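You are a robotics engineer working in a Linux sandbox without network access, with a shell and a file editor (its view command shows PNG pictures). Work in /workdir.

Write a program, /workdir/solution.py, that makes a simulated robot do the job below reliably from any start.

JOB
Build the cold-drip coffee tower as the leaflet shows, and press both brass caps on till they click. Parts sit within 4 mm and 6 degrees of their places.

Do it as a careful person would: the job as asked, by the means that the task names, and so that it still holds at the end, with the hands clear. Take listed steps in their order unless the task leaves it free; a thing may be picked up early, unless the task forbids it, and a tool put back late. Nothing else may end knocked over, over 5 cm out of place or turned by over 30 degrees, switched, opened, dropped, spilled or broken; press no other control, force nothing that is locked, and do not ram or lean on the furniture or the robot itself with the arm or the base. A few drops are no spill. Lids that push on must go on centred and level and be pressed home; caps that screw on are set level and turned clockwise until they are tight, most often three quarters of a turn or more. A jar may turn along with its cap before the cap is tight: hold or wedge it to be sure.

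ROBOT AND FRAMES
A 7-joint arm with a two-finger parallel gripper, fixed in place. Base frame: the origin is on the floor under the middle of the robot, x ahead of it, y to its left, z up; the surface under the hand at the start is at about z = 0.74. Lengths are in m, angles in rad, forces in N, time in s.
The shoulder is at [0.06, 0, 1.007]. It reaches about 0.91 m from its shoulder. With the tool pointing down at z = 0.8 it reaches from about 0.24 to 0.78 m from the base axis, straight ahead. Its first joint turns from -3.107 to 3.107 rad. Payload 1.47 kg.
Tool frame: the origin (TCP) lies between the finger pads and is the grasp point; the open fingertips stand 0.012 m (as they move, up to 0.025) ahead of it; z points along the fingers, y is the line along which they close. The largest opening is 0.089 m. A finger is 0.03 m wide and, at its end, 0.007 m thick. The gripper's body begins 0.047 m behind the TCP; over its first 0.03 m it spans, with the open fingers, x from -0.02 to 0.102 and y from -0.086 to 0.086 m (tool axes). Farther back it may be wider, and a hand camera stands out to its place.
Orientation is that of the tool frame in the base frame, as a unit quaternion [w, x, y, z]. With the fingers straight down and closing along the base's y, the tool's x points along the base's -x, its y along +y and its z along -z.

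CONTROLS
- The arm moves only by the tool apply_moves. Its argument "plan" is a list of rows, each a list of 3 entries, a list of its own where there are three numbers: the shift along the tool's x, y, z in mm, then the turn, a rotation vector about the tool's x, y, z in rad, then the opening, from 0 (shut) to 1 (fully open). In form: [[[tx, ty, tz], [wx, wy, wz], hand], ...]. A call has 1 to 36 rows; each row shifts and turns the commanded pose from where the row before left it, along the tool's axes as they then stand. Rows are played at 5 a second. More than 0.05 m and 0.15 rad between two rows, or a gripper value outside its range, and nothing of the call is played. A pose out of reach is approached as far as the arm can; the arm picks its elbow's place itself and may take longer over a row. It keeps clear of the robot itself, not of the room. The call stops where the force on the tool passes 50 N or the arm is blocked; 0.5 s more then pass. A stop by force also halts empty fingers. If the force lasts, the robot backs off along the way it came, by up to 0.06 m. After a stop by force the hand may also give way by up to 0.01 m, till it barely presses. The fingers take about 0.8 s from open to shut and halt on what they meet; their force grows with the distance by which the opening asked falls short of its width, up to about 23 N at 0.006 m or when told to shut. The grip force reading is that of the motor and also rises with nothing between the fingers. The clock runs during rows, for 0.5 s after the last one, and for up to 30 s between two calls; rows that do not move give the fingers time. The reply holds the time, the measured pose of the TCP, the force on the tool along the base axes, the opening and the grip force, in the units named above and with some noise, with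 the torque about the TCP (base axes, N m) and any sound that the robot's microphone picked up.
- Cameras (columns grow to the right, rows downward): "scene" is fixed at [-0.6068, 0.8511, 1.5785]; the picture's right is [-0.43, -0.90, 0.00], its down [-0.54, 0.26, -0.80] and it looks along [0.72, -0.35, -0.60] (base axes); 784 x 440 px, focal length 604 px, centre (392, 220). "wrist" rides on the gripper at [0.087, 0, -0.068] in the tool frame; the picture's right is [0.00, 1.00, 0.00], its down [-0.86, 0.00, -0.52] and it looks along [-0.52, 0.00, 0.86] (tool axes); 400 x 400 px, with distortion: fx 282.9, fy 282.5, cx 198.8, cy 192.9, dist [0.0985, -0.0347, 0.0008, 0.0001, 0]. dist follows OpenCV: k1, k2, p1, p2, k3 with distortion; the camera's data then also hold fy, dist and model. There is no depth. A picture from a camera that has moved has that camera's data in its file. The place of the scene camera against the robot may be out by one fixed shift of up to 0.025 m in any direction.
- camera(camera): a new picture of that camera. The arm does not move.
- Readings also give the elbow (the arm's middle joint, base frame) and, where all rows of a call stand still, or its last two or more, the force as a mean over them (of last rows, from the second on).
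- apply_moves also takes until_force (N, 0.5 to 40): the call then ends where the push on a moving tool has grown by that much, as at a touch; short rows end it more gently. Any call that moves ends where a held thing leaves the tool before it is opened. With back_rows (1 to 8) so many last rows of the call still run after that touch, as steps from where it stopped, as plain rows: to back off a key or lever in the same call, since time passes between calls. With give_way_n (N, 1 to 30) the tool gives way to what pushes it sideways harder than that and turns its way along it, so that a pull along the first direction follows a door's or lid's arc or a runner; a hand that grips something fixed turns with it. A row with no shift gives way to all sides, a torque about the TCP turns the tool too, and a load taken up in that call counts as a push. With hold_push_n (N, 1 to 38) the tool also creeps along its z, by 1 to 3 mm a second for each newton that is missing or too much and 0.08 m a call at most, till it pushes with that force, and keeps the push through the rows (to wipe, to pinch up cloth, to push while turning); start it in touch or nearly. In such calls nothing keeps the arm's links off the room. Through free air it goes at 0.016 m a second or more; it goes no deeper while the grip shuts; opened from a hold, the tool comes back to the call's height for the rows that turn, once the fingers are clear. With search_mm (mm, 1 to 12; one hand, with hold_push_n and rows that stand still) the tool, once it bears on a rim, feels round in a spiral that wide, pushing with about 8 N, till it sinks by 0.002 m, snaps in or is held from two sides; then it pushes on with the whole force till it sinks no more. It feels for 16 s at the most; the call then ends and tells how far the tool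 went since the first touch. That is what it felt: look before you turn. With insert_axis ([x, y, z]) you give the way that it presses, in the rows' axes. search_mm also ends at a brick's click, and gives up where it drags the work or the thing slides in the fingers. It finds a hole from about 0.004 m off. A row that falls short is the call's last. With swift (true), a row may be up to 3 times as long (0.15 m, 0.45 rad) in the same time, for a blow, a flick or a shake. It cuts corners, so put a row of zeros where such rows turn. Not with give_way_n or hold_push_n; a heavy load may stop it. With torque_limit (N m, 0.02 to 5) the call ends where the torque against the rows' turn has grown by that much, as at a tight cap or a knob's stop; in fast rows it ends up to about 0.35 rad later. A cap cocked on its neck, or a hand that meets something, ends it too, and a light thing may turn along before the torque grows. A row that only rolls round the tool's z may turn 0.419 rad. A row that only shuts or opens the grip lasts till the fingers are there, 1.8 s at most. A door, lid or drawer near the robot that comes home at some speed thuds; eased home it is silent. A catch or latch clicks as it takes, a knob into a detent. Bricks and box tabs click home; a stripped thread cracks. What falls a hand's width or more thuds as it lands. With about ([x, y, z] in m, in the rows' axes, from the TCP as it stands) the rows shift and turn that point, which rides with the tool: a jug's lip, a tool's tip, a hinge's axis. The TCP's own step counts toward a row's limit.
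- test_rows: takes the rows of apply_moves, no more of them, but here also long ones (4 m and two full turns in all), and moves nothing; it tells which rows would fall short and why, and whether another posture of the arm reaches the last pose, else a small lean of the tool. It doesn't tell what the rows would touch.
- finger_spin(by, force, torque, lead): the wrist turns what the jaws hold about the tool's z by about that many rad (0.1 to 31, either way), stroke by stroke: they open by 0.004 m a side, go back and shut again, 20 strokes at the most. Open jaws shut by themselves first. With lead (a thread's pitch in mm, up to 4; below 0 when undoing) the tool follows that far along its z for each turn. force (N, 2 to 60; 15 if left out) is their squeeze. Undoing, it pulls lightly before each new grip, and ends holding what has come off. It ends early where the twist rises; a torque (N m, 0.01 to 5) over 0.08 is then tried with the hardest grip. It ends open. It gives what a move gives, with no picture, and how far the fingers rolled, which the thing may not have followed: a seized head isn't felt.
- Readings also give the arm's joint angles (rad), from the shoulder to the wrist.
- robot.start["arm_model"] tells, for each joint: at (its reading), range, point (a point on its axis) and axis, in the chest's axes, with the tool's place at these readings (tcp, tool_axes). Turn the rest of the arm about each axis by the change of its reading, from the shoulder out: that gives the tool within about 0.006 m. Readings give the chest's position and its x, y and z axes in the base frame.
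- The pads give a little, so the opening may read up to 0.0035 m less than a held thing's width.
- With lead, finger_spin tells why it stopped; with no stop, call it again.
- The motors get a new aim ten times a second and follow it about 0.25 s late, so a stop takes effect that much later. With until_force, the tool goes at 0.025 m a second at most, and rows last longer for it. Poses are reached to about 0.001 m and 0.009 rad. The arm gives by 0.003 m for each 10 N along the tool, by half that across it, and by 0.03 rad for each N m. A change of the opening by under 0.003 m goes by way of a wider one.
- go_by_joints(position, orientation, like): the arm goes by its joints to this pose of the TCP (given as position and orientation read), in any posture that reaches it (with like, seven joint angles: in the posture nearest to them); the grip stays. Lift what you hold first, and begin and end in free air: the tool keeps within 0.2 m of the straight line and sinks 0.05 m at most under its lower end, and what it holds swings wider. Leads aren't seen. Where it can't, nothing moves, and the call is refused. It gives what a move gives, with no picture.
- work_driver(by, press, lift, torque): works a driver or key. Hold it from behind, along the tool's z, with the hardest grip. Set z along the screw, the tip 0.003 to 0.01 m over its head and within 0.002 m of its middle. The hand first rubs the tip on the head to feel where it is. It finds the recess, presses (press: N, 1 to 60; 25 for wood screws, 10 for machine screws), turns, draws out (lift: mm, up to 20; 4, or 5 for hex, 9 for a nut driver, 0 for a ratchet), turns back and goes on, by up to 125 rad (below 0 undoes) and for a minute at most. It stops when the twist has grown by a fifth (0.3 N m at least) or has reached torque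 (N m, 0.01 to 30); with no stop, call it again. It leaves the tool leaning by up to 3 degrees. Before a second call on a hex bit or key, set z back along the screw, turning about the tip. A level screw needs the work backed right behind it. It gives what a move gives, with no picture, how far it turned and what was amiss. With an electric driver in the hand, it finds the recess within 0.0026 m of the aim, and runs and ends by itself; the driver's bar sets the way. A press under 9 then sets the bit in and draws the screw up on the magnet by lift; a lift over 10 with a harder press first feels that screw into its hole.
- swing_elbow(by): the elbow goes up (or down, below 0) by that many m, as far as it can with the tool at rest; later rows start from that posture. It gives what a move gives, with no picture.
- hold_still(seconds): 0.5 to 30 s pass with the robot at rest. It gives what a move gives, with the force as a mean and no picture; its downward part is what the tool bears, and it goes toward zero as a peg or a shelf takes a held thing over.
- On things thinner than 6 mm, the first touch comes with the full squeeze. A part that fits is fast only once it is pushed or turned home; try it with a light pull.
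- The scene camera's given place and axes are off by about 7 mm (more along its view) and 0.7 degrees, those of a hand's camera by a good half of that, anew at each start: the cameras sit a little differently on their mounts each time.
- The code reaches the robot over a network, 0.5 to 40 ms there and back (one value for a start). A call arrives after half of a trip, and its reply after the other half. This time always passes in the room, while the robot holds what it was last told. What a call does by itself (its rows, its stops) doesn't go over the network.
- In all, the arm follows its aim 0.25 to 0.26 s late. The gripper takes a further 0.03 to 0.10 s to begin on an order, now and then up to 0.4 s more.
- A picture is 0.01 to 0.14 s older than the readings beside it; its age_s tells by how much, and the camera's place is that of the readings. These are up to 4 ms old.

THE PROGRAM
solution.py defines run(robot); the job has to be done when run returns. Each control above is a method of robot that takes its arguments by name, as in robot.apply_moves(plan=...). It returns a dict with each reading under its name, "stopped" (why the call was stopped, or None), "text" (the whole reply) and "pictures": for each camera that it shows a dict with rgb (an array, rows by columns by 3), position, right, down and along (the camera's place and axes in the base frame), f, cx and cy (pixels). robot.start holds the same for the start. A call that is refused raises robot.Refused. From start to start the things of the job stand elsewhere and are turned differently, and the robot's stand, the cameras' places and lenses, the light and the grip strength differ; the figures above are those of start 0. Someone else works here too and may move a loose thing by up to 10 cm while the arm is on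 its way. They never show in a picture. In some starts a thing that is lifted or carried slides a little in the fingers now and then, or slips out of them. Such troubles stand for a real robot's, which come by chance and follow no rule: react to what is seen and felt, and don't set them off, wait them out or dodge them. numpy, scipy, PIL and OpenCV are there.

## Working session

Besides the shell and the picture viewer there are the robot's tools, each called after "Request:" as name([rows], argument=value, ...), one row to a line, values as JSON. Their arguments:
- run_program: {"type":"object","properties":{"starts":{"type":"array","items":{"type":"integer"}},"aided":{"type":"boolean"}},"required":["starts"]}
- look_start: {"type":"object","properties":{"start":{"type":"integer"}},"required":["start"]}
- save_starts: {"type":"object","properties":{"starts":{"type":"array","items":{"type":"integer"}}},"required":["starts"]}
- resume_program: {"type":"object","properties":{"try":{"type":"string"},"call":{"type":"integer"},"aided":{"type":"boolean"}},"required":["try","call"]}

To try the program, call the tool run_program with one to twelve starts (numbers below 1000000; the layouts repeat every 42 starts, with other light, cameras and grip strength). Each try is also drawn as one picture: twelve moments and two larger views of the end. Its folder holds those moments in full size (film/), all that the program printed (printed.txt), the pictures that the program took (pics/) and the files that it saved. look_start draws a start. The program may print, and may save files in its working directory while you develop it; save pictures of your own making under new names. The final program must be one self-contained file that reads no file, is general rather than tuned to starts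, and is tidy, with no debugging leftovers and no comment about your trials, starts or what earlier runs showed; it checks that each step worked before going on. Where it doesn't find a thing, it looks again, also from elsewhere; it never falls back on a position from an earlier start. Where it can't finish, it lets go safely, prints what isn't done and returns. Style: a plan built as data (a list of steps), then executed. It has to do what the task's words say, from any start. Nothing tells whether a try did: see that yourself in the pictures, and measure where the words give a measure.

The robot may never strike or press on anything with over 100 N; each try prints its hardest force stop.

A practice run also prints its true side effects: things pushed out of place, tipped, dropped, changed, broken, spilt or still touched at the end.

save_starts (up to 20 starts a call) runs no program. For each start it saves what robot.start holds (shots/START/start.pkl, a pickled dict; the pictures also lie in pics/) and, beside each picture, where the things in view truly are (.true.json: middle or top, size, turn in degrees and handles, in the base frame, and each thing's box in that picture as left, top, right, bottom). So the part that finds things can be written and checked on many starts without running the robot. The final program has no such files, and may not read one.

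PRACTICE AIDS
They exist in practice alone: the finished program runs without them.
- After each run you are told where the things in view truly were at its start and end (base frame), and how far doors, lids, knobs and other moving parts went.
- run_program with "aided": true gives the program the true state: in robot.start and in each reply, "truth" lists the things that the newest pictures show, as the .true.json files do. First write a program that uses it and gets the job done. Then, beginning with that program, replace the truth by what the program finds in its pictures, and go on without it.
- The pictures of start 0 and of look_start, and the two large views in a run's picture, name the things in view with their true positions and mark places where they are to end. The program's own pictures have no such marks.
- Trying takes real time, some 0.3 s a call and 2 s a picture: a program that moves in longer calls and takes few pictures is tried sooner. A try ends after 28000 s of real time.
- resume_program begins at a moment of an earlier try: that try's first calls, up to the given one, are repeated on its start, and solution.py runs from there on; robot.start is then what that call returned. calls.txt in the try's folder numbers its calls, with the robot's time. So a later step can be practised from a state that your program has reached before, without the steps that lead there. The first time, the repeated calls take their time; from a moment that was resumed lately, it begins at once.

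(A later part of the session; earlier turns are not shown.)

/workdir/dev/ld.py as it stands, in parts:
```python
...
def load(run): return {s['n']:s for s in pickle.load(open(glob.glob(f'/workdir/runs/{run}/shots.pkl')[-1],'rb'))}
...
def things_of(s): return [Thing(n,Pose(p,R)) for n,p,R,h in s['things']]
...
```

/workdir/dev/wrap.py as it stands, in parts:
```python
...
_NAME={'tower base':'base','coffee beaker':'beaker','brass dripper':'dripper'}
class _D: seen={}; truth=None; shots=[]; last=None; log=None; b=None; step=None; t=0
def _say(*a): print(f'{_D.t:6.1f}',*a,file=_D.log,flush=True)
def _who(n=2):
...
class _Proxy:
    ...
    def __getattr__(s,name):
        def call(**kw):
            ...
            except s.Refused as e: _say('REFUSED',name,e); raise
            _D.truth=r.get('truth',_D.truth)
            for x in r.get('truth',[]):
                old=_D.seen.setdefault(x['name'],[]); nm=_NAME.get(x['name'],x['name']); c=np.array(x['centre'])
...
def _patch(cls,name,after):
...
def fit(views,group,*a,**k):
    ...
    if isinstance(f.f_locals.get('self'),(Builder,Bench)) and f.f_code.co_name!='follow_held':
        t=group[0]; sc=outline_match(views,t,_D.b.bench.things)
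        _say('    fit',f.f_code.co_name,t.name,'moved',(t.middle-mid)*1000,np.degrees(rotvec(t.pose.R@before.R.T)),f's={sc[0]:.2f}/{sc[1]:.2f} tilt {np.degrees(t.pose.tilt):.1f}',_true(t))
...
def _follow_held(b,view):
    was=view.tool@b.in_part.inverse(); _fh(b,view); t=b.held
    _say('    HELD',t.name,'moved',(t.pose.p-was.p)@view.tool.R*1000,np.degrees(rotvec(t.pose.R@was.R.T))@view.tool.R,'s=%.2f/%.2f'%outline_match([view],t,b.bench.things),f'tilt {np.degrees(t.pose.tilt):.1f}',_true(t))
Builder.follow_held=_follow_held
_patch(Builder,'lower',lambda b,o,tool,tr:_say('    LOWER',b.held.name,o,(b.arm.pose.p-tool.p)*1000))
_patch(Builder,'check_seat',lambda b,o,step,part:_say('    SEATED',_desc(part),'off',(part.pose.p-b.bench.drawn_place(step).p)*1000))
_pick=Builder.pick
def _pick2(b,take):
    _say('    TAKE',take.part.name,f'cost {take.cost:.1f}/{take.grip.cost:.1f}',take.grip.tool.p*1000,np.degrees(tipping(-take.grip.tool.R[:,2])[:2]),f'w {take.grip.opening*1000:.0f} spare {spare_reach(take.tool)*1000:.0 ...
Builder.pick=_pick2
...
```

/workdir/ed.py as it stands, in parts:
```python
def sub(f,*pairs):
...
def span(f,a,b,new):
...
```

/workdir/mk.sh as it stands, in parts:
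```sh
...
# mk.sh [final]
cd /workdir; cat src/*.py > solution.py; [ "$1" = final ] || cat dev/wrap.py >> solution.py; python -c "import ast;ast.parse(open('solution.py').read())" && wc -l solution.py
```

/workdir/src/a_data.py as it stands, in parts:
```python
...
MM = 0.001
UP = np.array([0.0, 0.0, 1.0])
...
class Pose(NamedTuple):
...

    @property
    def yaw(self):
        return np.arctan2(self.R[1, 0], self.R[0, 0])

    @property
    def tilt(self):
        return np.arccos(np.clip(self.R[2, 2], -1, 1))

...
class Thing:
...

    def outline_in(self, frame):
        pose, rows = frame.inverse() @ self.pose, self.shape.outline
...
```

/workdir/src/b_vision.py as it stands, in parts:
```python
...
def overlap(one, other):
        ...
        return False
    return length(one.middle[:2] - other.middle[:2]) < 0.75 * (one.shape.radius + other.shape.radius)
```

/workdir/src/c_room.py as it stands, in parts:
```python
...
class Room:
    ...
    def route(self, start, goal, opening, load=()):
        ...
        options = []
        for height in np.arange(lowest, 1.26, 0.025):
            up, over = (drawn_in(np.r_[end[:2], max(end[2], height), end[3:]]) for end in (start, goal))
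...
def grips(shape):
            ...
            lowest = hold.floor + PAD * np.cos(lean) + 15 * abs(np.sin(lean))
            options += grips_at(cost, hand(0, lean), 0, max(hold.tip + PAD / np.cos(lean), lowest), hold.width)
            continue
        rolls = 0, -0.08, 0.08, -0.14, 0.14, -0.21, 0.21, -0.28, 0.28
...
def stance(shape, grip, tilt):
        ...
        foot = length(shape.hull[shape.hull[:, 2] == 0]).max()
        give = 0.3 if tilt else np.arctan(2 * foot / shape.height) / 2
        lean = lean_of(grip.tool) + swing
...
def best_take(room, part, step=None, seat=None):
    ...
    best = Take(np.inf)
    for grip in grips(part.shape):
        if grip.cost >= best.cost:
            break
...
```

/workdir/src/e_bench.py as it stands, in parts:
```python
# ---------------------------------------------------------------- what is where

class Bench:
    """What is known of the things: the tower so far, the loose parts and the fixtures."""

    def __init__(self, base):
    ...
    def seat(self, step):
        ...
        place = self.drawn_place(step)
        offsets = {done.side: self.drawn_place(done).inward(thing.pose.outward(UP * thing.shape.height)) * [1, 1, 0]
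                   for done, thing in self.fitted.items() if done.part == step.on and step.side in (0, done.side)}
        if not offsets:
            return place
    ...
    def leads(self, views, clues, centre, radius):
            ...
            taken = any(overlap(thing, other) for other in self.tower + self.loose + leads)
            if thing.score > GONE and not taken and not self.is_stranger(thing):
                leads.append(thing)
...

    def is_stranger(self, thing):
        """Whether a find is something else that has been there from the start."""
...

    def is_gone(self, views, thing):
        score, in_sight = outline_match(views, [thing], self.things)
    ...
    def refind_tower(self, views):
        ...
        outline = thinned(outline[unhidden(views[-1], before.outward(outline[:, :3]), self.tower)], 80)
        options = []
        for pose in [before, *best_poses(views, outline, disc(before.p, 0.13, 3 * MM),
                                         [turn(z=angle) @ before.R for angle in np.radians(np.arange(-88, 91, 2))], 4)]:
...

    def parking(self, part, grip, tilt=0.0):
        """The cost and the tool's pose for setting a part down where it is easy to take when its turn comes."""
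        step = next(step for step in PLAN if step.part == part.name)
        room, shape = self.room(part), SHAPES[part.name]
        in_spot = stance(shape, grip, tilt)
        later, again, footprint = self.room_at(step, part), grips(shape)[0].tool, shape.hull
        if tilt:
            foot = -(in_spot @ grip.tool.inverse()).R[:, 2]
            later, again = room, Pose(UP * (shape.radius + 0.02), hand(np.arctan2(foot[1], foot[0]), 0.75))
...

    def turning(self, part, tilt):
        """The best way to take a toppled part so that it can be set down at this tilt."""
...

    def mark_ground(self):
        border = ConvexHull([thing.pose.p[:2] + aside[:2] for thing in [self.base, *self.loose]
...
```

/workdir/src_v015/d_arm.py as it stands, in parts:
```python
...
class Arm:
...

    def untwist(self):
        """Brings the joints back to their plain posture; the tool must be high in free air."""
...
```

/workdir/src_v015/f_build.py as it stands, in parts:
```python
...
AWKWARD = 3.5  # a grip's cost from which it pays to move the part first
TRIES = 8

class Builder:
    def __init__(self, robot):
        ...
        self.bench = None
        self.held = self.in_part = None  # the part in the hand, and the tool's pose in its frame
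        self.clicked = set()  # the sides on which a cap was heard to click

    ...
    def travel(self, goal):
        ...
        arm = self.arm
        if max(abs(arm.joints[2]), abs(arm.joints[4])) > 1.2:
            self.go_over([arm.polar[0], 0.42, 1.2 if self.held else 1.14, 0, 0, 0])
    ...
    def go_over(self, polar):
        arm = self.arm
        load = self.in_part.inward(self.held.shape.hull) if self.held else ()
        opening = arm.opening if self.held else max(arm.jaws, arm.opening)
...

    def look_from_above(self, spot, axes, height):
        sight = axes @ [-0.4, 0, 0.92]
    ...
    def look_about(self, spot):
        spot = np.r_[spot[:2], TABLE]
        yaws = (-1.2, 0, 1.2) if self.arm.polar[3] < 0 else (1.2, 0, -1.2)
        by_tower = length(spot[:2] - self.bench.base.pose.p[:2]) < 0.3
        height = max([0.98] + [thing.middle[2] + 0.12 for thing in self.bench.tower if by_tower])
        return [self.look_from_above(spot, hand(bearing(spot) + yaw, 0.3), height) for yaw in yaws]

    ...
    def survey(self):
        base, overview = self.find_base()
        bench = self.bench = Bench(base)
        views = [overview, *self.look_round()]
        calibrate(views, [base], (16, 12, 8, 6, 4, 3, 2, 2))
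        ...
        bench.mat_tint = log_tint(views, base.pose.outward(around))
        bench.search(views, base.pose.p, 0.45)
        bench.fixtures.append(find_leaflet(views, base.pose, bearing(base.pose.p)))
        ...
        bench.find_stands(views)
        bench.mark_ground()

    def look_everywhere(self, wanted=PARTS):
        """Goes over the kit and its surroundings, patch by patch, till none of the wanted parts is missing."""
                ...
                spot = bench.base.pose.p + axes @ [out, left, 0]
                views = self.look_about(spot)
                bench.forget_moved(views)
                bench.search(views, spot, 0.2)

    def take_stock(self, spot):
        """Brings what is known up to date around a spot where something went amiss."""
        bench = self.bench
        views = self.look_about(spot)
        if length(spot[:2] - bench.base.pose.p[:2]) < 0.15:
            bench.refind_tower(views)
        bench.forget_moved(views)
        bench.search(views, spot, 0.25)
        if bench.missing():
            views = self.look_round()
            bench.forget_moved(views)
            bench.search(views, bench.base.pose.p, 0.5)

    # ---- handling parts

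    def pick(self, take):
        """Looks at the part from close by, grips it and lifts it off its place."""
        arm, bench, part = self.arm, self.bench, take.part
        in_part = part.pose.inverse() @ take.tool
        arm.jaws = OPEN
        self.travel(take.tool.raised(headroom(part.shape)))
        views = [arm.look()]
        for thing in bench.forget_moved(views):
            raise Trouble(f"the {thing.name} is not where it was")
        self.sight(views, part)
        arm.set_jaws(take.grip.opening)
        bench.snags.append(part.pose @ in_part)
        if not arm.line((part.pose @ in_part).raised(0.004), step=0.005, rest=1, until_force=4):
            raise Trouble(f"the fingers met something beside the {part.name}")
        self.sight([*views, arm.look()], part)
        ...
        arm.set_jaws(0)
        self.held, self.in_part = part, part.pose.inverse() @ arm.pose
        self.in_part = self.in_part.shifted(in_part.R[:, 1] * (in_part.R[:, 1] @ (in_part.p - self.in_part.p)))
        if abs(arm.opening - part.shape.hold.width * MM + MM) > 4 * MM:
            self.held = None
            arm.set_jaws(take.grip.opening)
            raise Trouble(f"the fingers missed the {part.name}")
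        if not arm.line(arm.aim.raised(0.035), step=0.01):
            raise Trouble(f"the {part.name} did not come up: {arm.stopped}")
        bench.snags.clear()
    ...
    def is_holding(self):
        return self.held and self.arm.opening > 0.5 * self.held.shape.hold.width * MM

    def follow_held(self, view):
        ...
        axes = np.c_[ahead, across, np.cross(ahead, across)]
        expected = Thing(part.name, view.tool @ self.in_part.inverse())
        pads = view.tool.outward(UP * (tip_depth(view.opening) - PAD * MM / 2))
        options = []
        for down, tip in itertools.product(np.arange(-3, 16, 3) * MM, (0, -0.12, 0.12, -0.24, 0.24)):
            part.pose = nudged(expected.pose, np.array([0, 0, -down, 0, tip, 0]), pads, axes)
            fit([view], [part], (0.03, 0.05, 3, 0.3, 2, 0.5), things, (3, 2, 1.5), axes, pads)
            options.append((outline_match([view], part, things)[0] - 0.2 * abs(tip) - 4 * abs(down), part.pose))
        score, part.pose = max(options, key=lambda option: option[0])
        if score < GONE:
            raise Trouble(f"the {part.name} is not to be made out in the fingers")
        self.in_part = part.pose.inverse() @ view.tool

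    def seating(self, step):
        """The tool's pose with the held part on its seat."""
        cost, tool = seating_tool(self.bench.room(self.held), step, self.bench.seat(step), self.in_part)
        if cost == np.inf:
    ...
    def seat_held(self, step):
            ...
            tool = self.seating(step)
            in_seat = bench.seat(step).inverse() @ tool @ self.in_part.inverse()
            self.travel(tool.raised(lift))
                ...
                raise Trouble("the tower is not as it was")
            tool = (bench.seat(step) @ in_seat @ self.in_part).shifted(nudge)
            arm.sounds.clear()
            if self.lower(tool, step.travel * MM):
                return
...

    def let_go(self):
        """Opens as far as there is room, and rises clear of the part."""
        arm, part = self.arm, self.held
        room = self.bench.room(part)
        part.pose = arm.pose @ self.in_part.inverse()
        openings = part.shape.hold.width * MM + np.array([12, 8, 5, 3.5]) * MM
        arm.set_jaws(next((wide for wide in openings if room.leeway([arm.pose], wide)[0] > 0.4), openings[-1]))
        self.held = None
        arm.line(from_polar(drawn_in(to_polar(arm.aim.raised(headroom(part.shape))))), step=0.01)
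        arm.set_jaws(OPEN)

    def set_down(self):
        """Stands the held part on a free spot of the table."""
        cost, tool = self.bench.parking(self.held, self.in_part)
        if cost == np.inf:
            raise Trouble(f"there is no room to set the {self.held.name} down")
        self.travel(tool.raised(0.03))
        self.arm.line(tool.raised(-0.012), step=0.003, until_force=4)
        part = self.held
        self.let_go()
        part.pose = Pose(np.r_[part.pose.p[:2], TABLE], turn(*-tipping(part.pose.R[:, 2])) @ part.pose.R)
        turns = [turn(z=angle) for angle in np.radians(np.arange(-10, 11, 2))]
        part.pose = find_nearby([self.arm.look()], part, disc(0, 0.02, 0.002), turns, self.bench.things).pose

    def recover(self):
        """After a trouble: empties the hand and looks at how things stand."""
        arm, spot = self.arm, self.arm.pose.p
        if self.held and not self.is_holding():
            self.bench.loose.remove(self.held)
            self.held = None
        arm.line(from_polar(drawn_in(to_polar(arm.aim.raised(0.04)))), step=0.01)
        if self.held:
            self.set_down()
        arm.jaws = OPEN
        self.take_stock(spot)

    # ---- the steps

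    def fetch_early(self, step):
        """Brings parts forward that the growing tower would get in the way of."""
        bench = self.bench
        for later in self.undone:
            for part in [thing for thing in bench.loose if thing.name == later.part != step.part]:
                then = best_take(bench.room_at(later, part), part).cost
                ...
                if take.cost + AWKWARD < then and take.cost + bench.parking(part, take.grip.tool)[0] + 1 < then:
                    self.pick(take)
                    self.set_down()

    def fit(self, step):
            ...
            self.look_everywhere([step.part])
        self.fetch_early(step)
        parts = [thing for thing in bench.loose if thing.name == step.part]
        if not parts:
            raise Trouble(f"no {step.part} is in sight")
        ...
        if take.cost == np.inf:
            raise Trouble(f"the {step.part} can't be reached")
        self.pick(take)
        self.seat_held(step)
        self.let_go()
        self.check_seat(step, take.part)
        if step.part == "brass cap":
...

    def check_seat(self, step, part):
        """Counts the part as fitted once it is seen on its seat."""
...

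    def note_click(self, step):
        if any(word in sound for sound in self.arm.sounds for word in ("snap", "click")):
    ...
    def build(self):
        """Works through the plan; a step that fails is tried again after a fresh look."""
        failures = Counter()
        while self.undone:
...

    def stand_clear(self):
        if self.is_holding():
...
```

```bash
cd /workdir && python - <<'E'
from ed import *
span('src/b_vision.py','    return length(one.middle[:2] - other.middle[:2]) < 0.75',None,'''    ones, others = (thing.pose.outward(np.outer([0.25, 0.5, 0.75], UP * thing.shape.height)) for thing in (one, other))
    return length((ones[:, None] - others)[..., :2]).min() < 0.75 * (one.shape.radius + other.shape.radius)


''')
sub('src/c_room.py','np.arctan(2 * foot / shape.height) / 2','0.4 * np.arctan(2 * foot / shape.height)',
'np.arange(lowest, 1.26, 0.025)','np.arange(min(lowest, 1.25), 1.26, 0.025)')
span('src/e_bench.py','    def is_stranger','    def is_gone','''    def is_at_home(self, thing):
        return any(first.name == thing.name and length(thing.middle - first.middle) < 6 * MM
                   for first in self.first_parts)

    def is_stranger(self, thing):
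        """Whether a find is something else that has been there from the start."""
        return not self.is_at_home(thing) and outline_match(self.first_views, [thing])[0] > 0.6 * thing.score

    def changes(self, views):
        return [view.since(min(self.first_views, key=lambda first: length(first.camera.p - view.camera.p)))
                for view in views]

    def search(self, views, clues, centre, radius):
        """Counts the missing parts that show well as found."""
        for thing in self.leads(views, clues, centre, radius):
            if thing.score > FOUND and thing.name in self.missing():
                self.loose.append(thing)

    def find_on_seat(self, views, step, least_score):
        """Counts the step's part as fitted if it shows on its seat; else tells how it may be stuck there."""
        part = Thing(step.part, self.seat(step))
        home = find_nearby(views, part, disc(0, 3 * MM, MM), [np.eye(3)], self.things, (1, 1, 0.05, 0, 0, 1))
        shifts = np.vstack([disc(UP * height * MM, 0.012, 0.002) for height in np.arange(0, step.travel + 6, 2)])
        tilts = [np.eye(3), *(turn(*axis) for angle in (0.1, 0.2, 0.35) for axis in circle(angle, 0, 8))]
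        stuck = find_nearby(views, part, shifts, tilts, self.things)
        if home.score > max(least_score, 0.75 * stuck.score) and length(home.pose.p - part.pose.p) < 4.5 * MM:
            self.fitted[step] = home
        return rate(views, stuck, self.mat_tint, self.things)

''')
sub('src/e_bench.py','if thing.score > GONE and not taken','if thing.score > GONE / 2 and not taken',
'''    def parking(self, part, grip, tilt=0.0):
        """The cost and the tool's pose for setting a part down where it is easy to take when its turn comes."""
''','''    def parking(self, part, grip):
        """The cost and the tool's pose for setting a part down: upright, or else on its side."""
        best = self.parking_at(part, grip, 0)
        if best[0] > DETOUR and abs(lean_of(grip.tool)) > 0.7:
            cost, tool = self.parking_at(part, grip, np.pi / 2)
            best = min(best, (cost + DETOUR, tool), key=COST)
        return best

    def parking_at(self, part, grip, tilt):
        """Finds a spot where a part can be set down at this tilt, and is easy to take again."""
''',
'''        in_spot = stance(shape, grip, tilt)
''','''        in_spot = stance(shape, grip, tilt)
        if not -0.9 < lean_of(in_spot) < 1.5:
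            return np.inf, None
''',
'''# ---------------------------------------------------------------- what is where
''','''# ---------------------------------------------------------------- what is where

DETOUR = 2.5  # the cost of having to take a part once more

''')
span('src/e_bench.py','    def turning','    def mark_ground','''    def turning(self, part):
        """The best way to take a toppled part so as to stand it up."""
        room, takes = self.room(part), {}
        for grip in cross_grips(part.shape):
            lean = round(lean_of(grip.tool), 2)
            if grip.cost < takes.setdefault(lean, Take(np.inf)).cost:
                takes[lean] = min(takes[lean], take_with(room, part, grip), key=COST)
        best = Take(np.inf)
        for take in sorted(takes.values(), key=COST):
            if take.cost + 0.6 < best.cost:
                best = min(best, take._replace(cost=take.cost + self.parking(part, take.grip)[0]), key=COST)
        return best

''')
sub('src/f_build.py',
'''        self.held = self.in_part = None  # the part in the hand, and the tool's pose in its frame
''','''        self.held = self.grip = None  # the part in the hand, and how it is held
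''',
'''        if max(abs(arm.joints[2]), abs(arm.joints[4])) > 1.2:''','''        if max(abs(arm.joints[2]), abs(arm.joints[4]) - max(0, abs(arm.polar[4]) - 0.3)) > 1.2:''',
'''    def look_from_above(self''','''    def rise(self, by):
        self.arm.line(from_polar(drawn_in(to_polar(self.arm.aim.raised(by)))), step=0.01)

    def look_from_above(self''',
'self.in_part.inward(self.held.shape.hull)','self.grip.tool.inward(self.held.shape.hull)',
'''        yaws = (-1.2, 0, 1.2) if self.arm.polar[3] < 0 else (1.2, 0, -1.2)
''','''        side = np.copysign(1.4, self.arm.polar[3])
''',
'''hand(bearing(spot) + yaw, 0.3), height) for yaw in yaws]''','''hand(bearing(spot) + yaw, lean), height)
                for yaw, lean in ((side, 0.05), (0, 0.35), (-side, 0.05))]''',
'bench.search(views, base.pose.p, 0.45)','bench.search(views, (), base.pose.p, 0.45)',
'''        bench.mark_ground()
''','''        bench.mark_ground()
        bench.first_views, bench.first_parts = views[1:1 + len(SURVEY)], [replace(part) for part in bench.loose]
''','TRIES = 8','TRIES = 14')
span('src/f_build.py','''                views = self.look_about(spot)
                bench.forget_moved(views)
                bench.search(views, spot, 0.2)''','    # ---- handling parts','''                views = self.look_about(spot)
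                bench.forget_moved(views)
                clues = [view.without([bench.base, *bench.fixtures]) for view in views]
                self.follow_up(views, bench.leads(views, clues, spot, 0.2), FOUND)

    def follow_up(self, views, leads, least_score):
        """Takes a closer look at the best leads."""
        for lead in leads[:2 + len(self.bench.missing())]:
            if lead.score > least_score and lead.name in self.bench.missing():
                closer = self.look_about(lead.middle)
                self.bench.search(views + closer, closer, lead.middle, 0.04)

    def take_stock(self, spot):
        """Brings what is known up to date, starting from a spot where something has changed."""
        bench, step = self.bench, self.undone[0]
        self.rise(max(0.0, 0.94 - self.arm.aim.p[2]))
        views = self.look_about(spot)
        if distance_to(bench.base, np.r_[spot[:2], TABLE]) < 0.04:
            bench.refind_tower(views)
            step = self.undone[0]
            if step.part in bench.missing():
                stuck = bench.find_on_seat(views, step, 1.2 * FOUND)
                if step not in bench.fitted and stuck.score > 1.2 * FOUND:
                    bench.loose.append(stuck)
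        bench.forget_moved(views)
        bench.search(views, views, spot, 0.04)
        self.follow_up(views, bench.leads(views, (), spot, 0.25), FOUND)
        if bench.missing():
            views = self.look_round()
            bench.forget_moved(views)
            self.follow_up(views, bench.leads(views, bench.changes(views), bench.base.pose.p, 0.5), 0)

''')
sub('src/f_build.py',"        bench, step = self.bench, self.undone[0]\n        self.rise","        bench = self.bench\n        self.rise",
'''        self.held, self.in_part = part, part.pose.inverse() @ arm.pose
        self.in_part = self.in_part.shifted(in_part.R[:, 1] * (in_part.R[:, 1] @ (in_part.p - self.in_part.p)))
        if abs(arm.opening - part.shape.hold.width * MM + MM) > 4 * MM:
            self.held = None
            arm.set_jaws(take.grip.opening)
            raise Trouble(f"the fingers missed the {part.name}")
        if not arm.line(arm.aim.raised(0.035), step=0.01):
''','''        if abs(arm.opening - take.grip.width + MM) > 4 * MM:
            arm.set_jaws(take.grip.opening)
            raise Trouble(f"the fingers missed the {part.name}")
        tool, across = part.pose.inverse() @ arm.pose, in_part.R[:, 1]
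        self.held, self.grip = part, take.grip._replace(tool=tool.shifted(across * (across @ (in_part.p - tool.p))))
        if not arm.line(arm.aim.raised(0.035), step=0.01) or not self.is_holding():
''',
'0.5 * self.held.shape.hold.width * MM','0.5 * self.grip.width',
'''        expected = Thing(part.name, view.tool @ self.in_part.inverse())
''','''        expected = view.tool @ self.grip.tool.inverse()
''','nudged(expected.pose, np','nudged(expected, np',
'''            options.append((outline_match([view], part, things)[0] - 0.2 * abs(tip) - 4 * abs(down), part.pose))
        score, part.pose = max(options, key=lambda option: option[0])
        if score < GONE:''','''            options.append((0.15 * bool(tip) + 4 * abs(down) - outline_match([view], [part], things)[0], part.pose))
        _, part.pose = min(options, key=COST)
        if outline_match([view], [part], things)[0] < GONE:''',
'(0.03, 0.05, 3, 0.3, 2, 0.5)','(0.08, 0.05, 3, 0.3, 2, 0.5)',
'        self.in_part = part.pose.inverse() @ view.tool\n','        self.grip = self.grip._replace(tool=part.pose.inverse() @ view.tool)\n',
'self.bench.seat(step), self.in_part)','self.bench.seat(step), self.grip)',
'@ tool @ self.in_part.inverse()','@ tool @ self.grip.tool.inverse()','in_seat @ self.in_part)','in_seat @ self.grip.tool)')
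span('src/f_build.py','    def let_go','    # ---- the steps','''    def let_go(self):
        """Opens as far as there is room and rises clear; the part counts as missing till it is seen again."""
        arm, bench, part = self.arm, self.bench, self.held
        room, openings = bench.room(part), self.grip.width + np.array([12, 8, 5, 3.5]) * MM
        arm.set_jaws(next((wide for wide in openings if room.leeway([arm.pose], wide)[0] > 0.4), openings[-1]))
        bench.axes[part.name] = arm.pose.R @ self.grip.tool.R[2]
        bench.loose.remove(part)
        self.held = None
        self.rise(headroom(part.shape))
        arm.set_jaws(OPEN)

    def set_down(self):
        """Sets the held part on a free spot of the table, and tells where."""
        cost, tool = self.bench.parking(self.held, self.grip)
        if cost == np.inf:
            raise Trouble(f"there is no room to set the {self.held.name} down")
        spot = Thing(self.held.name, tool @ self.grip.tool.inverse()).middle
        self.travel(tool.raised(0.03))
        self.arm.line(tool.raised(-0.012), step=0.003, until_force=3)
        self.let_go()
        return spot

    def move_aside(self, take):
        self.pick(take)
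        self.take_stock(self.set_down())

    def point_at(self, part, spot):
        """Brings the shut fingertips over a spot on a part; returns the tool's pose in touch with it."""
        room, options = self.bench.room(part), []
        for lean in (0, 0.15, 0.3, 0.6):
            axes = hand(0, lean)
            in_spot = Pose(-axes @ [-0.012 * (lean > 0), 0, tip_depth(0)], axes)
            tools = [Pose(spot, spin) @ in_spot for spin in spins(np.pi / 18)]
            options += zip(room.costs(tools, 0, 0.02) + 5 * lean, tools)
        cost, tool = min(options, key=COST)
        if cost == np.inf:
            raise Trouble(f"the {part.name} can't be reached")
        self.arm.jaws = 0
        self.travel(tool.raised(0.02))
        return tool

    def feel_mouth(self, part):
        """Feels which way up a standing glass is that looks alike at both ends."""
        tool = self.point_at(part, part.middle + UP * part.shape.height / 2)
        is_open = self.arm.ease(tool.raised(-0.012), until_force=3)
        self.arm.line(tool.raised(0.03))
        if is_open != part.is_upright:
            part.pose = part.pose @ Pose(UP * part.shape.height, DOWN)

    def recover(self):
        """After a trouble: empties the hand and looks at how things stand."""
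        arm = self.arm
        arm.settle()
        spot = arm.pose.p
        if self.held and not self.is_holding():
            self.bench.loose.remove(self.held)
            self.held = None
        self.rise(0.04)
        if self.held:
            self.take_stock(self.set_down())
        arm.jaws = OPEN
        self.take_stock(spot)

''')
sub('src/f_build.py','''                    self.pick(take)
                    self.set_down()
''','''                    self.move_aside(take)
''','''        self.fetch_early(step)
        parts = [thing for thing in bench.loose if thing.name == step.part]
''','''        for part in bench.loose:
            if part.name == "beaker" and abs(part.pose.R[2, 2]) > UPRIGHT and not bench.is_at_home(part):
                self.feel_mouth(part)
            if part.shape.is_round and not part.is_upright and (take := bench.turning(part)).cost < np.inf:
                return self.move_aside(take)
        self.fetch_early(step)
        parts = [thing for thing in bench.loose if thing.name == step.part and thing.is_upright]
''','self.check_seat(step, take.part)','self.check_seat(step)',
'if thing.name == later.part != step.part]','if thing.name == later.part != step.part and thing.is_upright]')
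span('src/f_build.py','    def check_seat','    def note_click','''    def check_seat(self, step):
        """Looks, from two sides if need be, whether the part has stayed on its seat."""
        arm, views = self.arm, []
        for yaw in (0, -np.copysign(1.2, arm.polar[3])):
            if yaw:
                self.travel(Pose(arm.aim.p + UP * 0.02, turn(z=yaw) @ arm.aim.R))
            views.append(arm.look())
            self.bench.find_on_seat(views, step, 0.8 * FOUND)
            if step in self.bench.fitted:
                return
        raise Trouble(f"the {step.part} is not on its seat")

''')
span('src/f_build.py','''        options = []
        for lean in (0, 0.15, 0.3):''','        arm.sounds.clear()\n        for force','''        tool = self.point_at(cap, cap.pose.outward(UP * cap.shape.height))
''')
span('src/f_build.py','        failures = Counter()','    def stand_clear','''        tries, troubled = Counter(), False
        while self.undone and tries[step := self.undone[0]] < TRIES:
            tries[step] += 1
            try:
                if troubled:
                    self.recover()
                else:
                    getattr(self, step.action)(step)
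                troubled = False
            except (Trouble, self.robot.Refused) as trouble:
                print(f"{step.action} {step.part}: {trouble}")
                troubled = True

''')
sub('src/d_arm.py','    def untwist','''    def settle(self):
        self.read(self.robot.hold_still(seconds=0.5))
        self.aim = self.pose

    def untwist''')
sub('dev/wrap.py','sc=outline_match(views,t,','sc=outline_match(views,group,','b.in_part.inverse()','b.grip.tool.inverse()','outline_match([view],t,b','outline_match([view],[t],b',
"lambda b,o,step,part:_say('    SEATED',_desc(part),'off',(part.pose.p-b.bench.drawn_place(step).p)*1000))","""lambda b,o,step:_say('    SEATED',_desc(b.bench.fitted[step]),'off',(b.bench.fitted[step].pose.p-b.bench.drawn_place(step).p)*1000))
_patch(Bench,'leads',lambda b,o,v,c,ce,r:_D.step and b.missing() and [_say(f'    LEAD r={r} c={len(c)}',_desc(t)) for t in o[:2]])
_patch(Builder,'feel_mouth',lambda b,o,t:_say('    FELT',_desc(t)))""",
"np.degrees(tipping(-take.grip.tool.R[:,2])[:2]),","np.degrees(tipping(-take.grip.tool.R[:,2])[:2]),f'lean {lean_of(take.tool):.2f}',")
E
grep -n "in_part" src/*.py | cut -c1-150; grep -n "self.search\|\.search(" src/*.py
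cat > dev/mc.py <<'E'
exec(open('/workdir/dev/ld.py').read())
rng=np.random.default_rng(int(sys.argv[1])); R={}
for run in sys.argv[2:]:
    th=things_of([s for s in load(run).values() if s['step']][0]); b=Bench(th[0]); b.loose=[t for t in th if t.name in PARTS]; b.fixtures=[t for t in th[1:] if t.name not in PARTS]; b.mark_ground()
    for st in PLAN:
        if st.action!='fit': continue
        t=[t for t in b.loose if t.name==st.part][0]; home=t.pose.p; others=[o for o in b.things if o is not t]
        for k in range(3):
            tilt,h=(0,t.shape.height/2)
            if t.name in('beaker','dark post','pale post','dripper','water flask'): tilt,h=t.shape.attitudes[1 if t.name=='dripper' else -2]
            def gap(c): t.pose=thing_about(t.name,Pose(np.r_[c[:2],TABLE+h],Rz)).pose; p=t.pose.outward(t.shape.hull); return min(distance_to(o,p).min() for o in others) if not any(overlap(t,o) for o in others if o.shape.hold) else -1
            while True:
                Rz=turn(z=rng.uniform(0,7))@turn(y=tilt); c=home+(b.base.pose.p-home)*rng.uniform(0,.7)+rng.normal(0,.04,3)
                if gap(c)>0: break
            way=Rz[:,1]*rng.choice([-1,1])*.002
            for i in range(rng.integers(0,50 if tilt else 10)):
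                if gap(c+way)<0: break
                c=c+way
            gap(c); room=b.room(t)
            if tilt:
                cost=np.inf
                for g in cross_grips(t.shape):
                    if g.cost<cost and .9<abs(lean_of(g.tool))<2.3: cost=min(cost,take_with(room,t,g).cost)
            else: cost=best_take(room,t).cost
            R.setdefault(t.name,[]).append(cost)
            if cost>8: p=t.pose.outward(t.shape.hull); print(run,t.name,round(cost,1),f'r={length(t.middle[:2]-SHOULDER[:2]):.2f}',[(o.name,round(distance_to(o,p).min()*1000)) for o in others if distance_to(o,p).min()<.03],flush=True)
        b.loose.remove(t); t.pose=b.drawn_place(st); b.fitted[st]=t
for n,c in R.items(): print(n,len(c),np.isinf(c).sum(),(np.array(c)>5).sum())
E
export OMP_NUM_THREADS=1 OPENBLAS_NUM_THREADS=1
(python dev/mc.py 1 014_start1 014_start2 013_start8 013_start9 > /tmp/a.txt 2>&1 &  python dev/mc.py 2 014_start3 014_start11 013_start14 012_start6 > /tmp/b.txt 2>&1; wait); cat /tmp/a.txt /tmp/b.txt
```

```text
src/c_room.py:262:def best_tool(room, shape, pose, in_part, opening, lift):
src/c_room.py:264:    tools = [like @ in_part for like in likenesses(shape, pose)]
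src/f_build.py:154:        in_part = part.pose.inverse() @ take.tool
src/f_build.py:162:        bench.snags.append(part.pose @ in_part)
src/f_build.py:163:        if not arm.line((part.pose @ in_part).raised(0.004), step=0.005, rest=1, until_force=4):
src/f_build.py:166:        tool = part.pose @ in_part
src/f_build.py:173:        tool, across = part.pose.inverse() @ arm.pose, in_part.R[:, 1]
src/f_build.py:174:        self.held, self.grip = part, take.grip._replace(tool=tool.shifted(across * (across @ (in_part.p - tool.p))))
src/f_build.py:96:        bench.search(views, (), base.pose.p, 0.45)
src/f_build.py:127:                self.bench.search(views + closer, closer, lead.middle, 0.04)
src/f_build.py:142:        bench.search(views, views, spot, 0.04)
014_start2 dark post inf r=0.56 [('base', 0), ('mesh filter', 13)]
014_start2 brass cap inf r=0.47 [('base', 0), ('dark shelf', 27), ('pale shelf', 27)]
013_start8 dark post inf r=0.63 [('base', 0), ('water flask', 27)]
013_start8 pale post inf r=0.71 [('dripper', 1)]
013_start8 pale shelf 8.2 r=0.75 [('leaflet', 13), ('rack', 15)]
013_start9 dark post 9.0 r=0.55 [('base', 1), ('water flask', 17)]
013_start9 pale post inf r=0.59 [('water flask', 0)]
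013_start9 pale post inf r=0.63 [('base', 1), ('dark post', 25), ('dark shelf', 17)]
013_start9 pale shelf 10.6 r=0.71 [('base', 0), ('dark post', 26), ('dark shelf', 18), ('pale post', 26), ('rack', 13)]
013_start9 pale shelf inf r=0.70 [('base', 10), ('dark shelf', 27), ('rack', 1)]
beaker 12 0 0
dark post 24 2 5
dark shelf 12 0 0
grounds cup 12 0 0
mesh filter 12 0 0
drip ring 12 0 1
pale post 24 3 6
pale shelf 12 1 6
brass cap 24 1 4
dripper 12 0 2
water flask 12 0 0
flask lid 12 0 0
014_start3 dark post inf r=0.49 [('drip ring', 18), ('dripper', 1)]
014_start3 dark post inf r=0.50 [('base', 0), ('drip ring', 3)]
014_start3 pale post inf r=0.56 [('base', 1), ('dark post', 21), ('dark shelf', 14)]
014_start3 brass cap inf r=0.55 [('base', 0), ('dark post', 21), ('dark shelf', 13), ('pale post', 21), ('pale shelf', 13)]
014_start11 dark post inf r=0.53 [('base', 1), ('brass cap', 25)]
014_start11 pale shelf 8.7 r=0.77 [('rack', 0)]
014_start11 pale shelf inf r=0.77 [('leaflet', 16), ('rack', 0)]
014_start11 brass cap inf r=0.46 [('base', 9)]
013_start14 dark post inf r=0.58 [('drip ring', 8), ('dark post', 23), ('peg board', 9)]
013_start14 pale post inf r=0.56 [('base', 0), ('beaker', 29), ('dark shelf', 27), ('grounds cup', 29), ('drip ring', 29)]
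013_start14 pale shelf 10.1 r=0.75 [('leaflet', 3), ('rack', 13)]
013_start14 brass cap inf r=0.66 [('base', 0), ('dark post', 19), ('dark shelf', 13), ('pale post', 19), ('pale shelf', 13), ('brass cap', 19)]
013_start14 dripper inf r=0.78 [('leaflet', 1)]
012_start6 pale post 8.1 r=0.58 [('brass cap', 8), ('pale post', 30), ('peg board', 0)]
012_start6 pale post 8.7 r=0.56 [('base', 1), ('dark shelf', 29), ('brass cap', 29)]
012_start6 brass cap inf r=0.54 [('base', 1), ('dark shelf', 16), ('pale shelf', 16)]
beaker 12 0 0
dark post 24 4 4
dark shelf 12 0 0
grounds cup 12 0 0
mesh filter 12 0 0
drip ring 12 0 1
pale post 24 2 7
pale shelf 12 1 5
brass cap 24 4 6
dripper 12 1 2
water flask 12 0 2
flask lid 12 0 0
```

```bash
cd /workdir && python - <<'E'
from ed import *
sub('src/c_room.py','''            options += grips_at(cost, hand(0, lean), 0, max(hold.tip + PAD / np.cos(lean), lowest), hold.width)
''','''            for offset in (0, -9, 9):
                options += grips_at(cost + abs(offset) / 3, hand(0, lean), offset,
                                    max(hold.tip + PAD / np.cos(lean), lowest), hold.width)
''')
sub('src/f_build.py','    def recover(self):','''    def draw_out(self, part):
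        """Slides or rolls a hemmed-in part a little way into the open, with the fingertips on its top."""
        arm, way = self.arm, self.bench.way_out(part)
        tool = self.point_at(part, part.top - way * 0.2 * (not part.is_upright))
        arm.ease(tool.raised(-0.008), until_force=2)
        arm.line(arm.aim.shifted(way), step=0.003, hold_push_n=3)
        self.recover()

    def recover(self):''',
'part.middle + UP * part.shape.height / 2)','part.top)','cap.pose.outward(UP * cap.shape.height))','cap.top)',
'''        parts = [thing for thing in bench.loose if thing.name == step.part and thing.is_upright]
''','''        parts = [thing for thing in bench.loose if thing.name == step.part]
''','''            raise Trouble(f"the {step.part} can't be reached")
''','''            return self.draw_out(parts[0])
''','if thing.name == later.part != step.part and thing.is_upright]','if thing.name == later.part != step.part]')
sub('src/c_room.py','    for grip in grips(part.shape):\n','    for grip in grips(part.shape) if part.is_upright else ():\n')
sub('src/e_bench.py','    def mark_ground','''    def way_out(self, part):
        """The short shift that gives a part most room within reach; one on its side can only roll."""
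        points, others = part.pose.outward(part.shape.hull), self.room(part).things
        ways = [0.025 * like.R[:, 1] for like in likenesses(SHAPES["beaker"], part.pose)]
        return max(ways, key=lambda way: min(distance_to(other, points + way).min() for other in others)
                   - max(0.65, length((part.middle + way - SHOULDER)[:2]))) * [1, 1, 0]

    def mark_ground''')
sub('src/e_bench.py','''        ways = [0.025 * like.R[:, 1] for like in likenesses(SHAPES["beaker"], part.pose)]
''','''        aside = 0.025 * unit(np.cross(part.pose.R[:, 2], UP))
        ways = circle(0.025, 0, 12) if part.is_upright else (aside, -aside)
''',' * [1, 1, 0]\n\n    def mark','\n\n    def mark')
sub('src/a_data.py','    def outline_in(self','''    @property
    def top(self):
        """The point of a round part's outside that lies over its middle."""
        tilt, shape = self.pose.tilt, self.shape
        return self.middle + UP / max(2 * abs(np.cos(tilt)) / shape.height, np.sin(tilt) / shape.radius)

    def outline_in(self''')
sub('dev/wrap.py','''            s.n+=1
''','''            s.n+=1; drop=False
            if name=='apply_moves' and _DROP and _D.b.held and _who()=='go_over<travel<seat_held' and _D.step not in _D.dropped:
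                _D.dropped.add(_D.step); rng=np.random.default_rng(int(_D.b.arm.pose.p[0]**2*1e9)); drop=rng.random()<_DROP.get(_D.b.held.name,0)
                if drop:
                    P=kw['plan']; k=int(rng.integers(0,max(1,min(12,len(P)-5)))); w=min(1,(_D.b.arm.opening+.008)/OPEN)
                    kw['plan']=P[:k]+[[a,b,w] for a,b,c in P[k:k+3]]+[[[0,0,0],[0,0,0],c] for c in (w,w,0,0)]; _say('INJECT',_D.b.held.name,k,len(P))
''','''            _D.truth=r.get('truth',_D.truth)
''','''            if drop: r=dict(r,stopped='the held thing left the tool')
            _D.truth=r.get('truth',_D.truth)
''','class _D: seen={};','_DROP={}\nclass _D: dropped=set(); seen={};')
E
cat > sumlog.sh <<'E'
#!/bin/bash
# sumlog.sh NNN : troubles and oddities of a run batch
for d in runs/$1_start*; do echo "-- $d"; grep -h -E "TROUBLE|TRUTH MOVED|REFUSED|UNTWIST|Error|INJECT|FELT|LOWER.*False|draw_out.*hold" $d/log.txt | sed -E 's/ p=.*HEARD/ HEARD/; s/TRUTH MOVED/>/; s/TROUBLE/!/; s/the arm was stopped on its way: //' | grep -v "left the tool" | head -${2:-8} | cut -c1-150; done
E
./mk.sh; echo "_DROP={'beaker':1,'dark post':.5,'pale post':.5,'dripper':1,'water flask':1,'brass cap':.3,'dark shelf':.3,'pale shelf':.3,'grounds cup':.3,'mesh filter':.3,'drip ring':.3,'flask lid':.3}" >> solution.py; python -m pyflakes solution.py 2>&1 | head; cat dev/tsurvey.py
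```

```text
1882 solution.py
python3.13: No module named pyflakes
exec(open('/workdir/dev/ld.py').read())
def survey_data(run):
    S=pickle.load(open(f'runs/{run}/shots.pkl','rb'))
    if 'who' not in S[0]: st=S.pop(); T=st['truth']
    else: S=[s for s in S if not s['step']][:9]; T=[t for s in S for t in s['truth'] or []]
    m=Mount(); return [view_of(s,m) for s in S],T,S
def show(t,T):
    d=min(((t.middle-x['centre'])*1000 for x in T if NAME.get(x['name'],x['name'])==t.name),key=length,default=np.ones(3)*99); return f"{t.score*100:.0f}{'' if length(d)<4 else '~' if length(d)<20 else 'X'}"
if __name__=='__main__':
  for run in sys.argv[1:]:
    V,T,S=survey_data(run); t0=time.time(); c=V[0].camera.p.copy(); c[2]=TABLE
    base=find_upright(V[:1],'base',c,.32,None)[0]; calibrate(V,[base],(16,12,8,6,4,3,2,2)); b=Bench(base)
    b.mat_tint=log_tint(V,base.pose.outward(np.vstack([circle(r,0,40) for r in (.115,.13,.145)])))
    o=[]
    for n in PARTS:
        C=find_upright(V,n,base.pose.p,.45,b.mat_tint,[base]); o.append(''.join(w[:2] for w in n.split())+':'+','.join(show(t,T) for t in C[:1+SHAPES[n].count]))
    print(run[4:],' '.join(o),round(time.time()-t0))
```

Request:
run_program(starts=[9,1], aided=true)

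```text
start 9: the program ran to its end; ended at 1260 s after 590 calls; force stops 0; side effects: cd shelf low was dropped, not set down; cd flask was dropped, not set down; cd cup was dropped, not set down; picture: runs/016_start9/film.png
truly, at the start (base frame, m): tower base middle [0.298, 0.538, 0.764], turned -38.0 degrees; coffee beaker middle [0.289, 0.36, 0.781], turned -62.0 degrees; dark post middle [0.464, 0.332, 0.809], turned -49.0 degrees; pale post middle [0.539, 0.398, 0.8], turned -49.0 degrees; dark post middle [0.501, 0.365, 0.809], turned -49.0 degrees; pale post middle [0.576, 0.431, 0.8], turned -49.0 degrees; dark shelf middle [0.142, 0.695, 0.759], turned -46.0 degrees; pale shelf middle [0.209, 0.759, 0.759], turned -46.0 degrees; grounds cup middle [0.167, 0.452, 0.769], turned 36.0 degrees; mesh filter middle [0.378, 0.676, 0.756], turned 27.0 degrees; drip ring middle [0.395, 0.278, 0.75], turned -127.0 degrees; brass dripper middle [0.107, 0.533, 0.76], turned 137.0 degrees; water flask middle [0.427, 0.403, 0.779], turned 34.0 degrees; flask lid middle [0.053, 0.662, 0.755], turned -124.0 degrees; brass cap middle [0.233, 0.329, 0.75], turned 135.0 degrees; brass cap middle [0.327, 0.258, 0.75], turned 108.0 degrees
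truly, at the end (base frame, m): tower base middle [0.298, 0.538, 0.764], turned -38.0 degrees; coffee beaker middle [0.298, 0.537, 0.798], turned -65.0 degrees; dark post middle [0.35, 0.497, 0.826], turned -22.0 degrees; pale post middle [0.246, 0.578, 0.916], turned -46.0 degrees; dark post middle [0.246, 0.578, 0.826], turned -17.0 degrees; pale post middle [0.35, 0.497, 0.916], turned -117.0 degrees; dark shelf middle [0.298, 0.537, 0.859], turned 142.0 degrees; pale shelf middle [0.298, 0.538, 0.951], turned -37.0 degrees; grounds cup middle [0.299, 0.537, 0.874], turned 28.0 degrees; drip ring middle [0.299, 0.537, 0.903], turned -106.0 degrees; brass dripper middle [0.298, 0.538, 0.955], turned 111.0 degrees; water flask middle [0.298, 0.538, 0.998], turned 141.0 degrees; flask lid middle [0.299, 0.538, 1.042], turned -107.0 degrees; brass cap middle [0.35, 0.497, 0.966], turned 162.0 degrees; brass cap middle [0.246, 0.578, 0.966], turned 140.0 degrees
fit beaker: the arm was stopped on its way: the held thing left the tool
fit dark shelf: the arm was stopped on its way: the held thing left the tool
fit grounds cup: the arm was stopped on its way: the held thing left the tool
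fit pale post: the arm was stopped on its way: the held thing left the tool
fit pale post: the arm was stopped on its way: stopped in row 2: the held thing left the tool; the commanded pose is now the measured one
fit brass cap: the arm was stopped on its way: the held thing left the tool
fit dripper: the arm was stopped on its way: the held thing left the tool
fit water flask: the arm was stopped on its way: the held thing left the tool
t 1259.5 pics 159 cpu 309

start 1: the program ran to its end; ended at 1152 s after 559 calls; force stops 0; side effects: none; picture: runs/016_start1/film.png
truly, at the start (base frame, m): tower base middle [0.353, 0.431, 0.764], turned -51.0 degrees; coffee beaker middle [0.17, 0.471, 0.781], turned 49.0 degrees; dark post middle [0.47, 0.201, 0.809], turned -45.0 degrees; pale post middle [0.54, 0.272, 0.8], turned -45.0 degrees; dark post middle [0.505, 0.236, 0.809], turned -45.0 degrees; pale post middle [0.575, 0.307, 0.8], turned -45.0 degrees; dark shelf middle [0.2, 0.56, 0.759], turned -42.0 degrees; pale shelf middle [0.262, 0.628, 0.759], turned -42.0 degrees; grounds cup middle [0.226, 0.385, 0.769], turned -63.0 degrees; mesh filter middle [0.415, 0.137, 0.756], turned 132.0 degrees; drip ring middle [0.3, 0.259, 0.75], turned -33.0 degrees; brass dripper middle [0.486, 0.31, 0.76], turned 138.0 degrees; water flask middle [0.5, 0.47, 0.779], turned 71.0 degrees; flask lid middle [0.082, 0.528, 0.755], turned -12.0 degrees; brass cap middle [0.368, 0.187, 0.75], turned 70.0 degrees; brass cap middle [0.383, 0.246, 0.75], turned 15.0 degrees
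truly, at the end (base frame, m): tower base middle [0.353, 0.431, 0.764], turned -52.0 degrees; coffee beaker middle [0.352, 0.431, 0.798], turned 32.0 degrees; dark post middle [0.394, 0.379, 0.826], turned -28.0 degrees; pale post middle [0.311, 0.482, 0.916], turned -46.0 degrees; dark post middle [0.312, 0.482, 0.826], turned -16.0 degrees; pale post middle [0.394, 0.379, 0.916], turned -144.0 degrees; dark shelf middle [0.354, 0.431, 0.859], turned -52.0 degrees; pale shelf middle [0.353, 0.431, 0.951], turned 129.0 degrees; grounds cup middle [0.355, 0.431, 0.874], turned -94.0 degrees; drip ring middle [0.355, 0.431, 0.903], turned -15.0 degrees; brass dripper middle [0.352, 0.432, 0.955], turned -125.0 degrees; water flask middle [0.352, 0.432, 0.998], turned 47.0 degrees; flask lid middle [0.352, 0.432, 1.042], turned 25.0 degrees; brass cap middle [0.311, 0.482, 0.966], turned 98.0 degrees; brass cap middle [0.394, 0.378, 0.966], turned 96.0 degrees
fit beaker: the arm was stopped on its way: the held thing left the tool
fit pale post: the arm was stopped on its way: the held thing left the tool
fit pale post: the pale post is not where it was
fit pale post: the pale post is not where it was
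fit pale post: the pale post is not where it was
fit pale post: the pale post is not where it was
fit brass cap: the arm was stopped on its way: the held thing left the tool
fit dripper: the arm was stopped on its way: the held thing left the tool
fit water flask: the arm was stopped on its way: the held thing left the tool
fit flask lid: the arm was stopped on its way: the held thing left the tool
t 1151.6 pics 149 cpu 249
```

```bash
cd /workdir && ./sumlog.sh 016 45 | cut -c1-110; grep -n -B14 -A3 -m2 "not where it was" runs/016_start1/log.txt | cut -c1-190 | tail -36
```

```text
-- runs/016_start1
  73.5 INJECT beaker 1 13
  99.3 UNTWIST [11.5 -1.7  0.4 17.3  0.1 15.8  0. ] [ 210.7  390.9 1140.5] None
 325.3 INJECT pale post 5 15
 359.3 ! the pale post is not where it was
 399.6 ! the pale post is not where it was
 440.1 ! the pale post is not where it was
 480.8 ! the pale post is not where it was
 611.1 UNTWIST [13.2 -1.6  0.3 17.1  0.1 15.9 -0. ] [ 152.1  411.7 1141.9] None
 633.5 #301 > pale post to [148. 427. 793.] tilt 1
 723.8 INJECT brass cap 5 13
 781.6 INJECT dripper 1 16
 934.7 UNTWIST [13.8 -1.7 -0.2 17.2  0.  15.8  0. ] [ 147.3  412.4 1139.9] None
 989.5 INJECT water flask 9 31
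1063.7 UNTWIST [11.8 -1.8  0.4 17.4  0.  15.8  0. ] [ 201.8  395.  1138.9] None
1100.1 INJECT flask lid 5 21
1131.5 #547 > flask lid to [ 86. 525. 756.] tilt 0
-- runs/016_start9
  76.3 INJECT beaker 7 13
 109.2     FELT beaker s=0.81 at [299.5 515.2 803.9] tilt 0.1 dT=[ 0.5  0.2 -1.1] tiltT=0
 204.9 INJECT dark shelf 3 35
 272.5 INJECT grounds cup 6 14
 562.4 INJECT pale post 6 20
 835.0 INJECT brass cap 4 15
 921.8 INJECT dripper 1 17
 981.9 INJECT water flask 7 16
1176.3 UNTWIST [12.8 -1.1  0.4 14.8  0.1 17.7 -0.1] [ 162.9  405.3 1200.1] None
312- 334.9 #201 go_over<travel<look_from_above n=8 p=[ 471.4  396.6 1035.9] err=[-0.6  0.6 -0.5] 0.4d F=[-0.2  0.6 -0.1] w=88.4/89    
313- 334.9 #202 look look_from_above<look_about<take_stock
314- 338.6 #203 go_over<travel<look_from_above n=16 p=[ 466.8  325.8 1036.1] err=[-1.6  0.3 -0.3] 0.3d F=[-0. -0.  0.] w=88.4/89    
315- 338.6 #204 look look_from_above<look_about<take_stock
316- 342.4 #205 go_over<travel<look_from_above n=16 p=[ 536.   314.9 1036.1] err=[ 0.5  1.4 -0.3] 0.2d F=[0.  0.2 0.1] w=88.4/89    
317- 342.4 #206 look look_from_above<look_about<take_stock
318- 342.4     LEAD r=0.04 c=3 pale post s=0.42 at [458.8 425.6 752.4] tilt 90.0 dT=[ 2.8  1.6 -0.6] tiltT=90
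319- 342.4     LEAD r=0.04 c=3 pale post s=0.14 at [483.1 389.  794.1] tilt 3.6 dT=[ 27.1 -35.   41.1] tiltT=90
320- 342.4 == fit pale post -1
321- 342.4     TAKE pale post cost 9.4/3.7 [22.9  8.3 14.1] [-36.9 101.5] lean -0.31 w 28 spare 68 yaw -1.8
322- 359.3 #207 go_over<travel<pick n=13 p=[483.5 398.4 840.9] err=[-1.8 -0.2 -2.4] 0.2d F=[ 0.1  0.2 -0.3] w=88.4/89    
323- 359.3 #208 look pick<move_aside<fit
324- 359.3     fit sight pale post moved [-0.6 -0.2 -0. ] [0.  0.  0.9] s=0.37/0.80 tilt 90.0 dT=[ 2.2  1.4 -0.6] tiltT=90
325: 359.3 TROUBLE the pale post is not where it was
326- 361.8 #210 rise<recover<build n=5 p=[484.2 397.4 882.4] err=[ 0.6 -1.1  1.1] 0.0d F=[ 0.2  0.4 -0.3] w=88.4/89    
327- 363.6 #211 rise<take_stock<recover n=6 p=[485.2 398.4 939.5] err=[ 1.4  0.2 -0.5] 0.1d F=[-0.3  0.7  0.1] w=88.4/89    
328- 366.1 #212 go_over<travel<look_from_above n=10 p=[ 526.   367.5 1037.3] err=[0.8 1.5 0.9] 0.3d F=[ 0.2 -0.4  0.3] w=88.4/89    
--
334- 373.6     fit follow_tower base moved [0.2 0.2 0. ] [ 0. -0.  0.] s=0.73/6.10 tilt 0.0 dT=[-0.4  0.1  0.4] tiltT=0
335- 373.6     fit follow_tower base moved [0.2 0.2 0. ] [ 0. -0.  0.] s=0.73/6.10 tilt 0.0 dT=[-0.4  0.1  0.4] tiltT=0
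336- 373.6     fit follow_tower base moved [-0.8 -0.2  0. ] [-0.  -0.   0.3] s=0.20/6.25 tilt 0.0 dT=[10.6 -3.4  0.4] tiltT=0
337- 373.6     fit follow_tower base moved [ 0.  -0.6  0. ] [ 0.  -0.   0.4] s=0.18/6.05 tilt 0.0 dT=[8.5 8.3 0.4] tiltT=0
338- 373.6     fit follow_tower base moved [ 0.6 -0.9 -0. ] [ 0.  -0.   0.1] s=0.18/5.93 tilt 0.0 dT=[-6.  11.   0.4] tiltT=0
339- 373.6     near pale post s=0.07 at [393.1 376.5 916.4] tilt 0.0 dT=[  82.1 -106.5   -0.6] tiltT=0 off [-1.2 -2.7  0. ]
340- 373.6     near pale post s=0.09 at [394.8 375.6 916.6] tilt 6.0 dT=[  83.8 -107.4   -0.4] tiltT=0 off [ 5.7 -4.8  0.5]
341- 373.6     LEAD r=0.04 c=3 pale post s=0.48 at [459.1 425.9 752.4] tilt 90.0 dT=[ 3.1  1.9 -0.6] tiltT=90
342- 373.6     LEAD r=0.04 c=3 pale post s=0.17 at [474.1 439.1 790.4] tilt 0.0 dT=[18.1 15.1 37.4] tiltT=90
343- 373.6 == fit pale post -1
344- 373.6     TAKE pale post cost 9.4/3.7 [22.9  8.3 14.1] [-36.9 101.5] lean -0.31 w 28 spare 71 yaw -1.8
345- 399.6 #218 go_over<travel<pick n=34 p=[485.5 396.2 843.5] err=[ 0.5 -2.   0.2] 0.2d F=[ 0.2  0.1 -0.4] w=88.4/89    
346- 399.6 #219 look pick<move_aside<fit
347- 399.6     fit sight pale post moved [-0.7 -0.5  0. ] [0.  0.  0.9] s=0.28/0.80 tilt 90.0 dT=[ 2.5  1.4 -0.6] tiltT=90
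348: 399.6 TROUBLE the pale post is not where it was
349- 402.2 #221 rise<recover<build n=5 p=[486.8 396.9 884.1] err=[1.2 0.7 0.4] 0.0d F=[ 0.6 -0.4 -0.9] w=88.4/89    
350- 403.9 #222 rise<take_stock<recover n=6 p=[484.5 397.7 941. ] err=[-1.5  1.3  1. ] 0.0d F=[-0.1 -0.6 -1.2] w=88.4/89    
351- 406.5 #223 go_over<travel<look_from_above n=10 p=[ 527.1  364.7 1037.2] err=[0.1 1.2 0.8] 0.0d F=[ 0.  -0.1  0.1] w=88.4/89    
```

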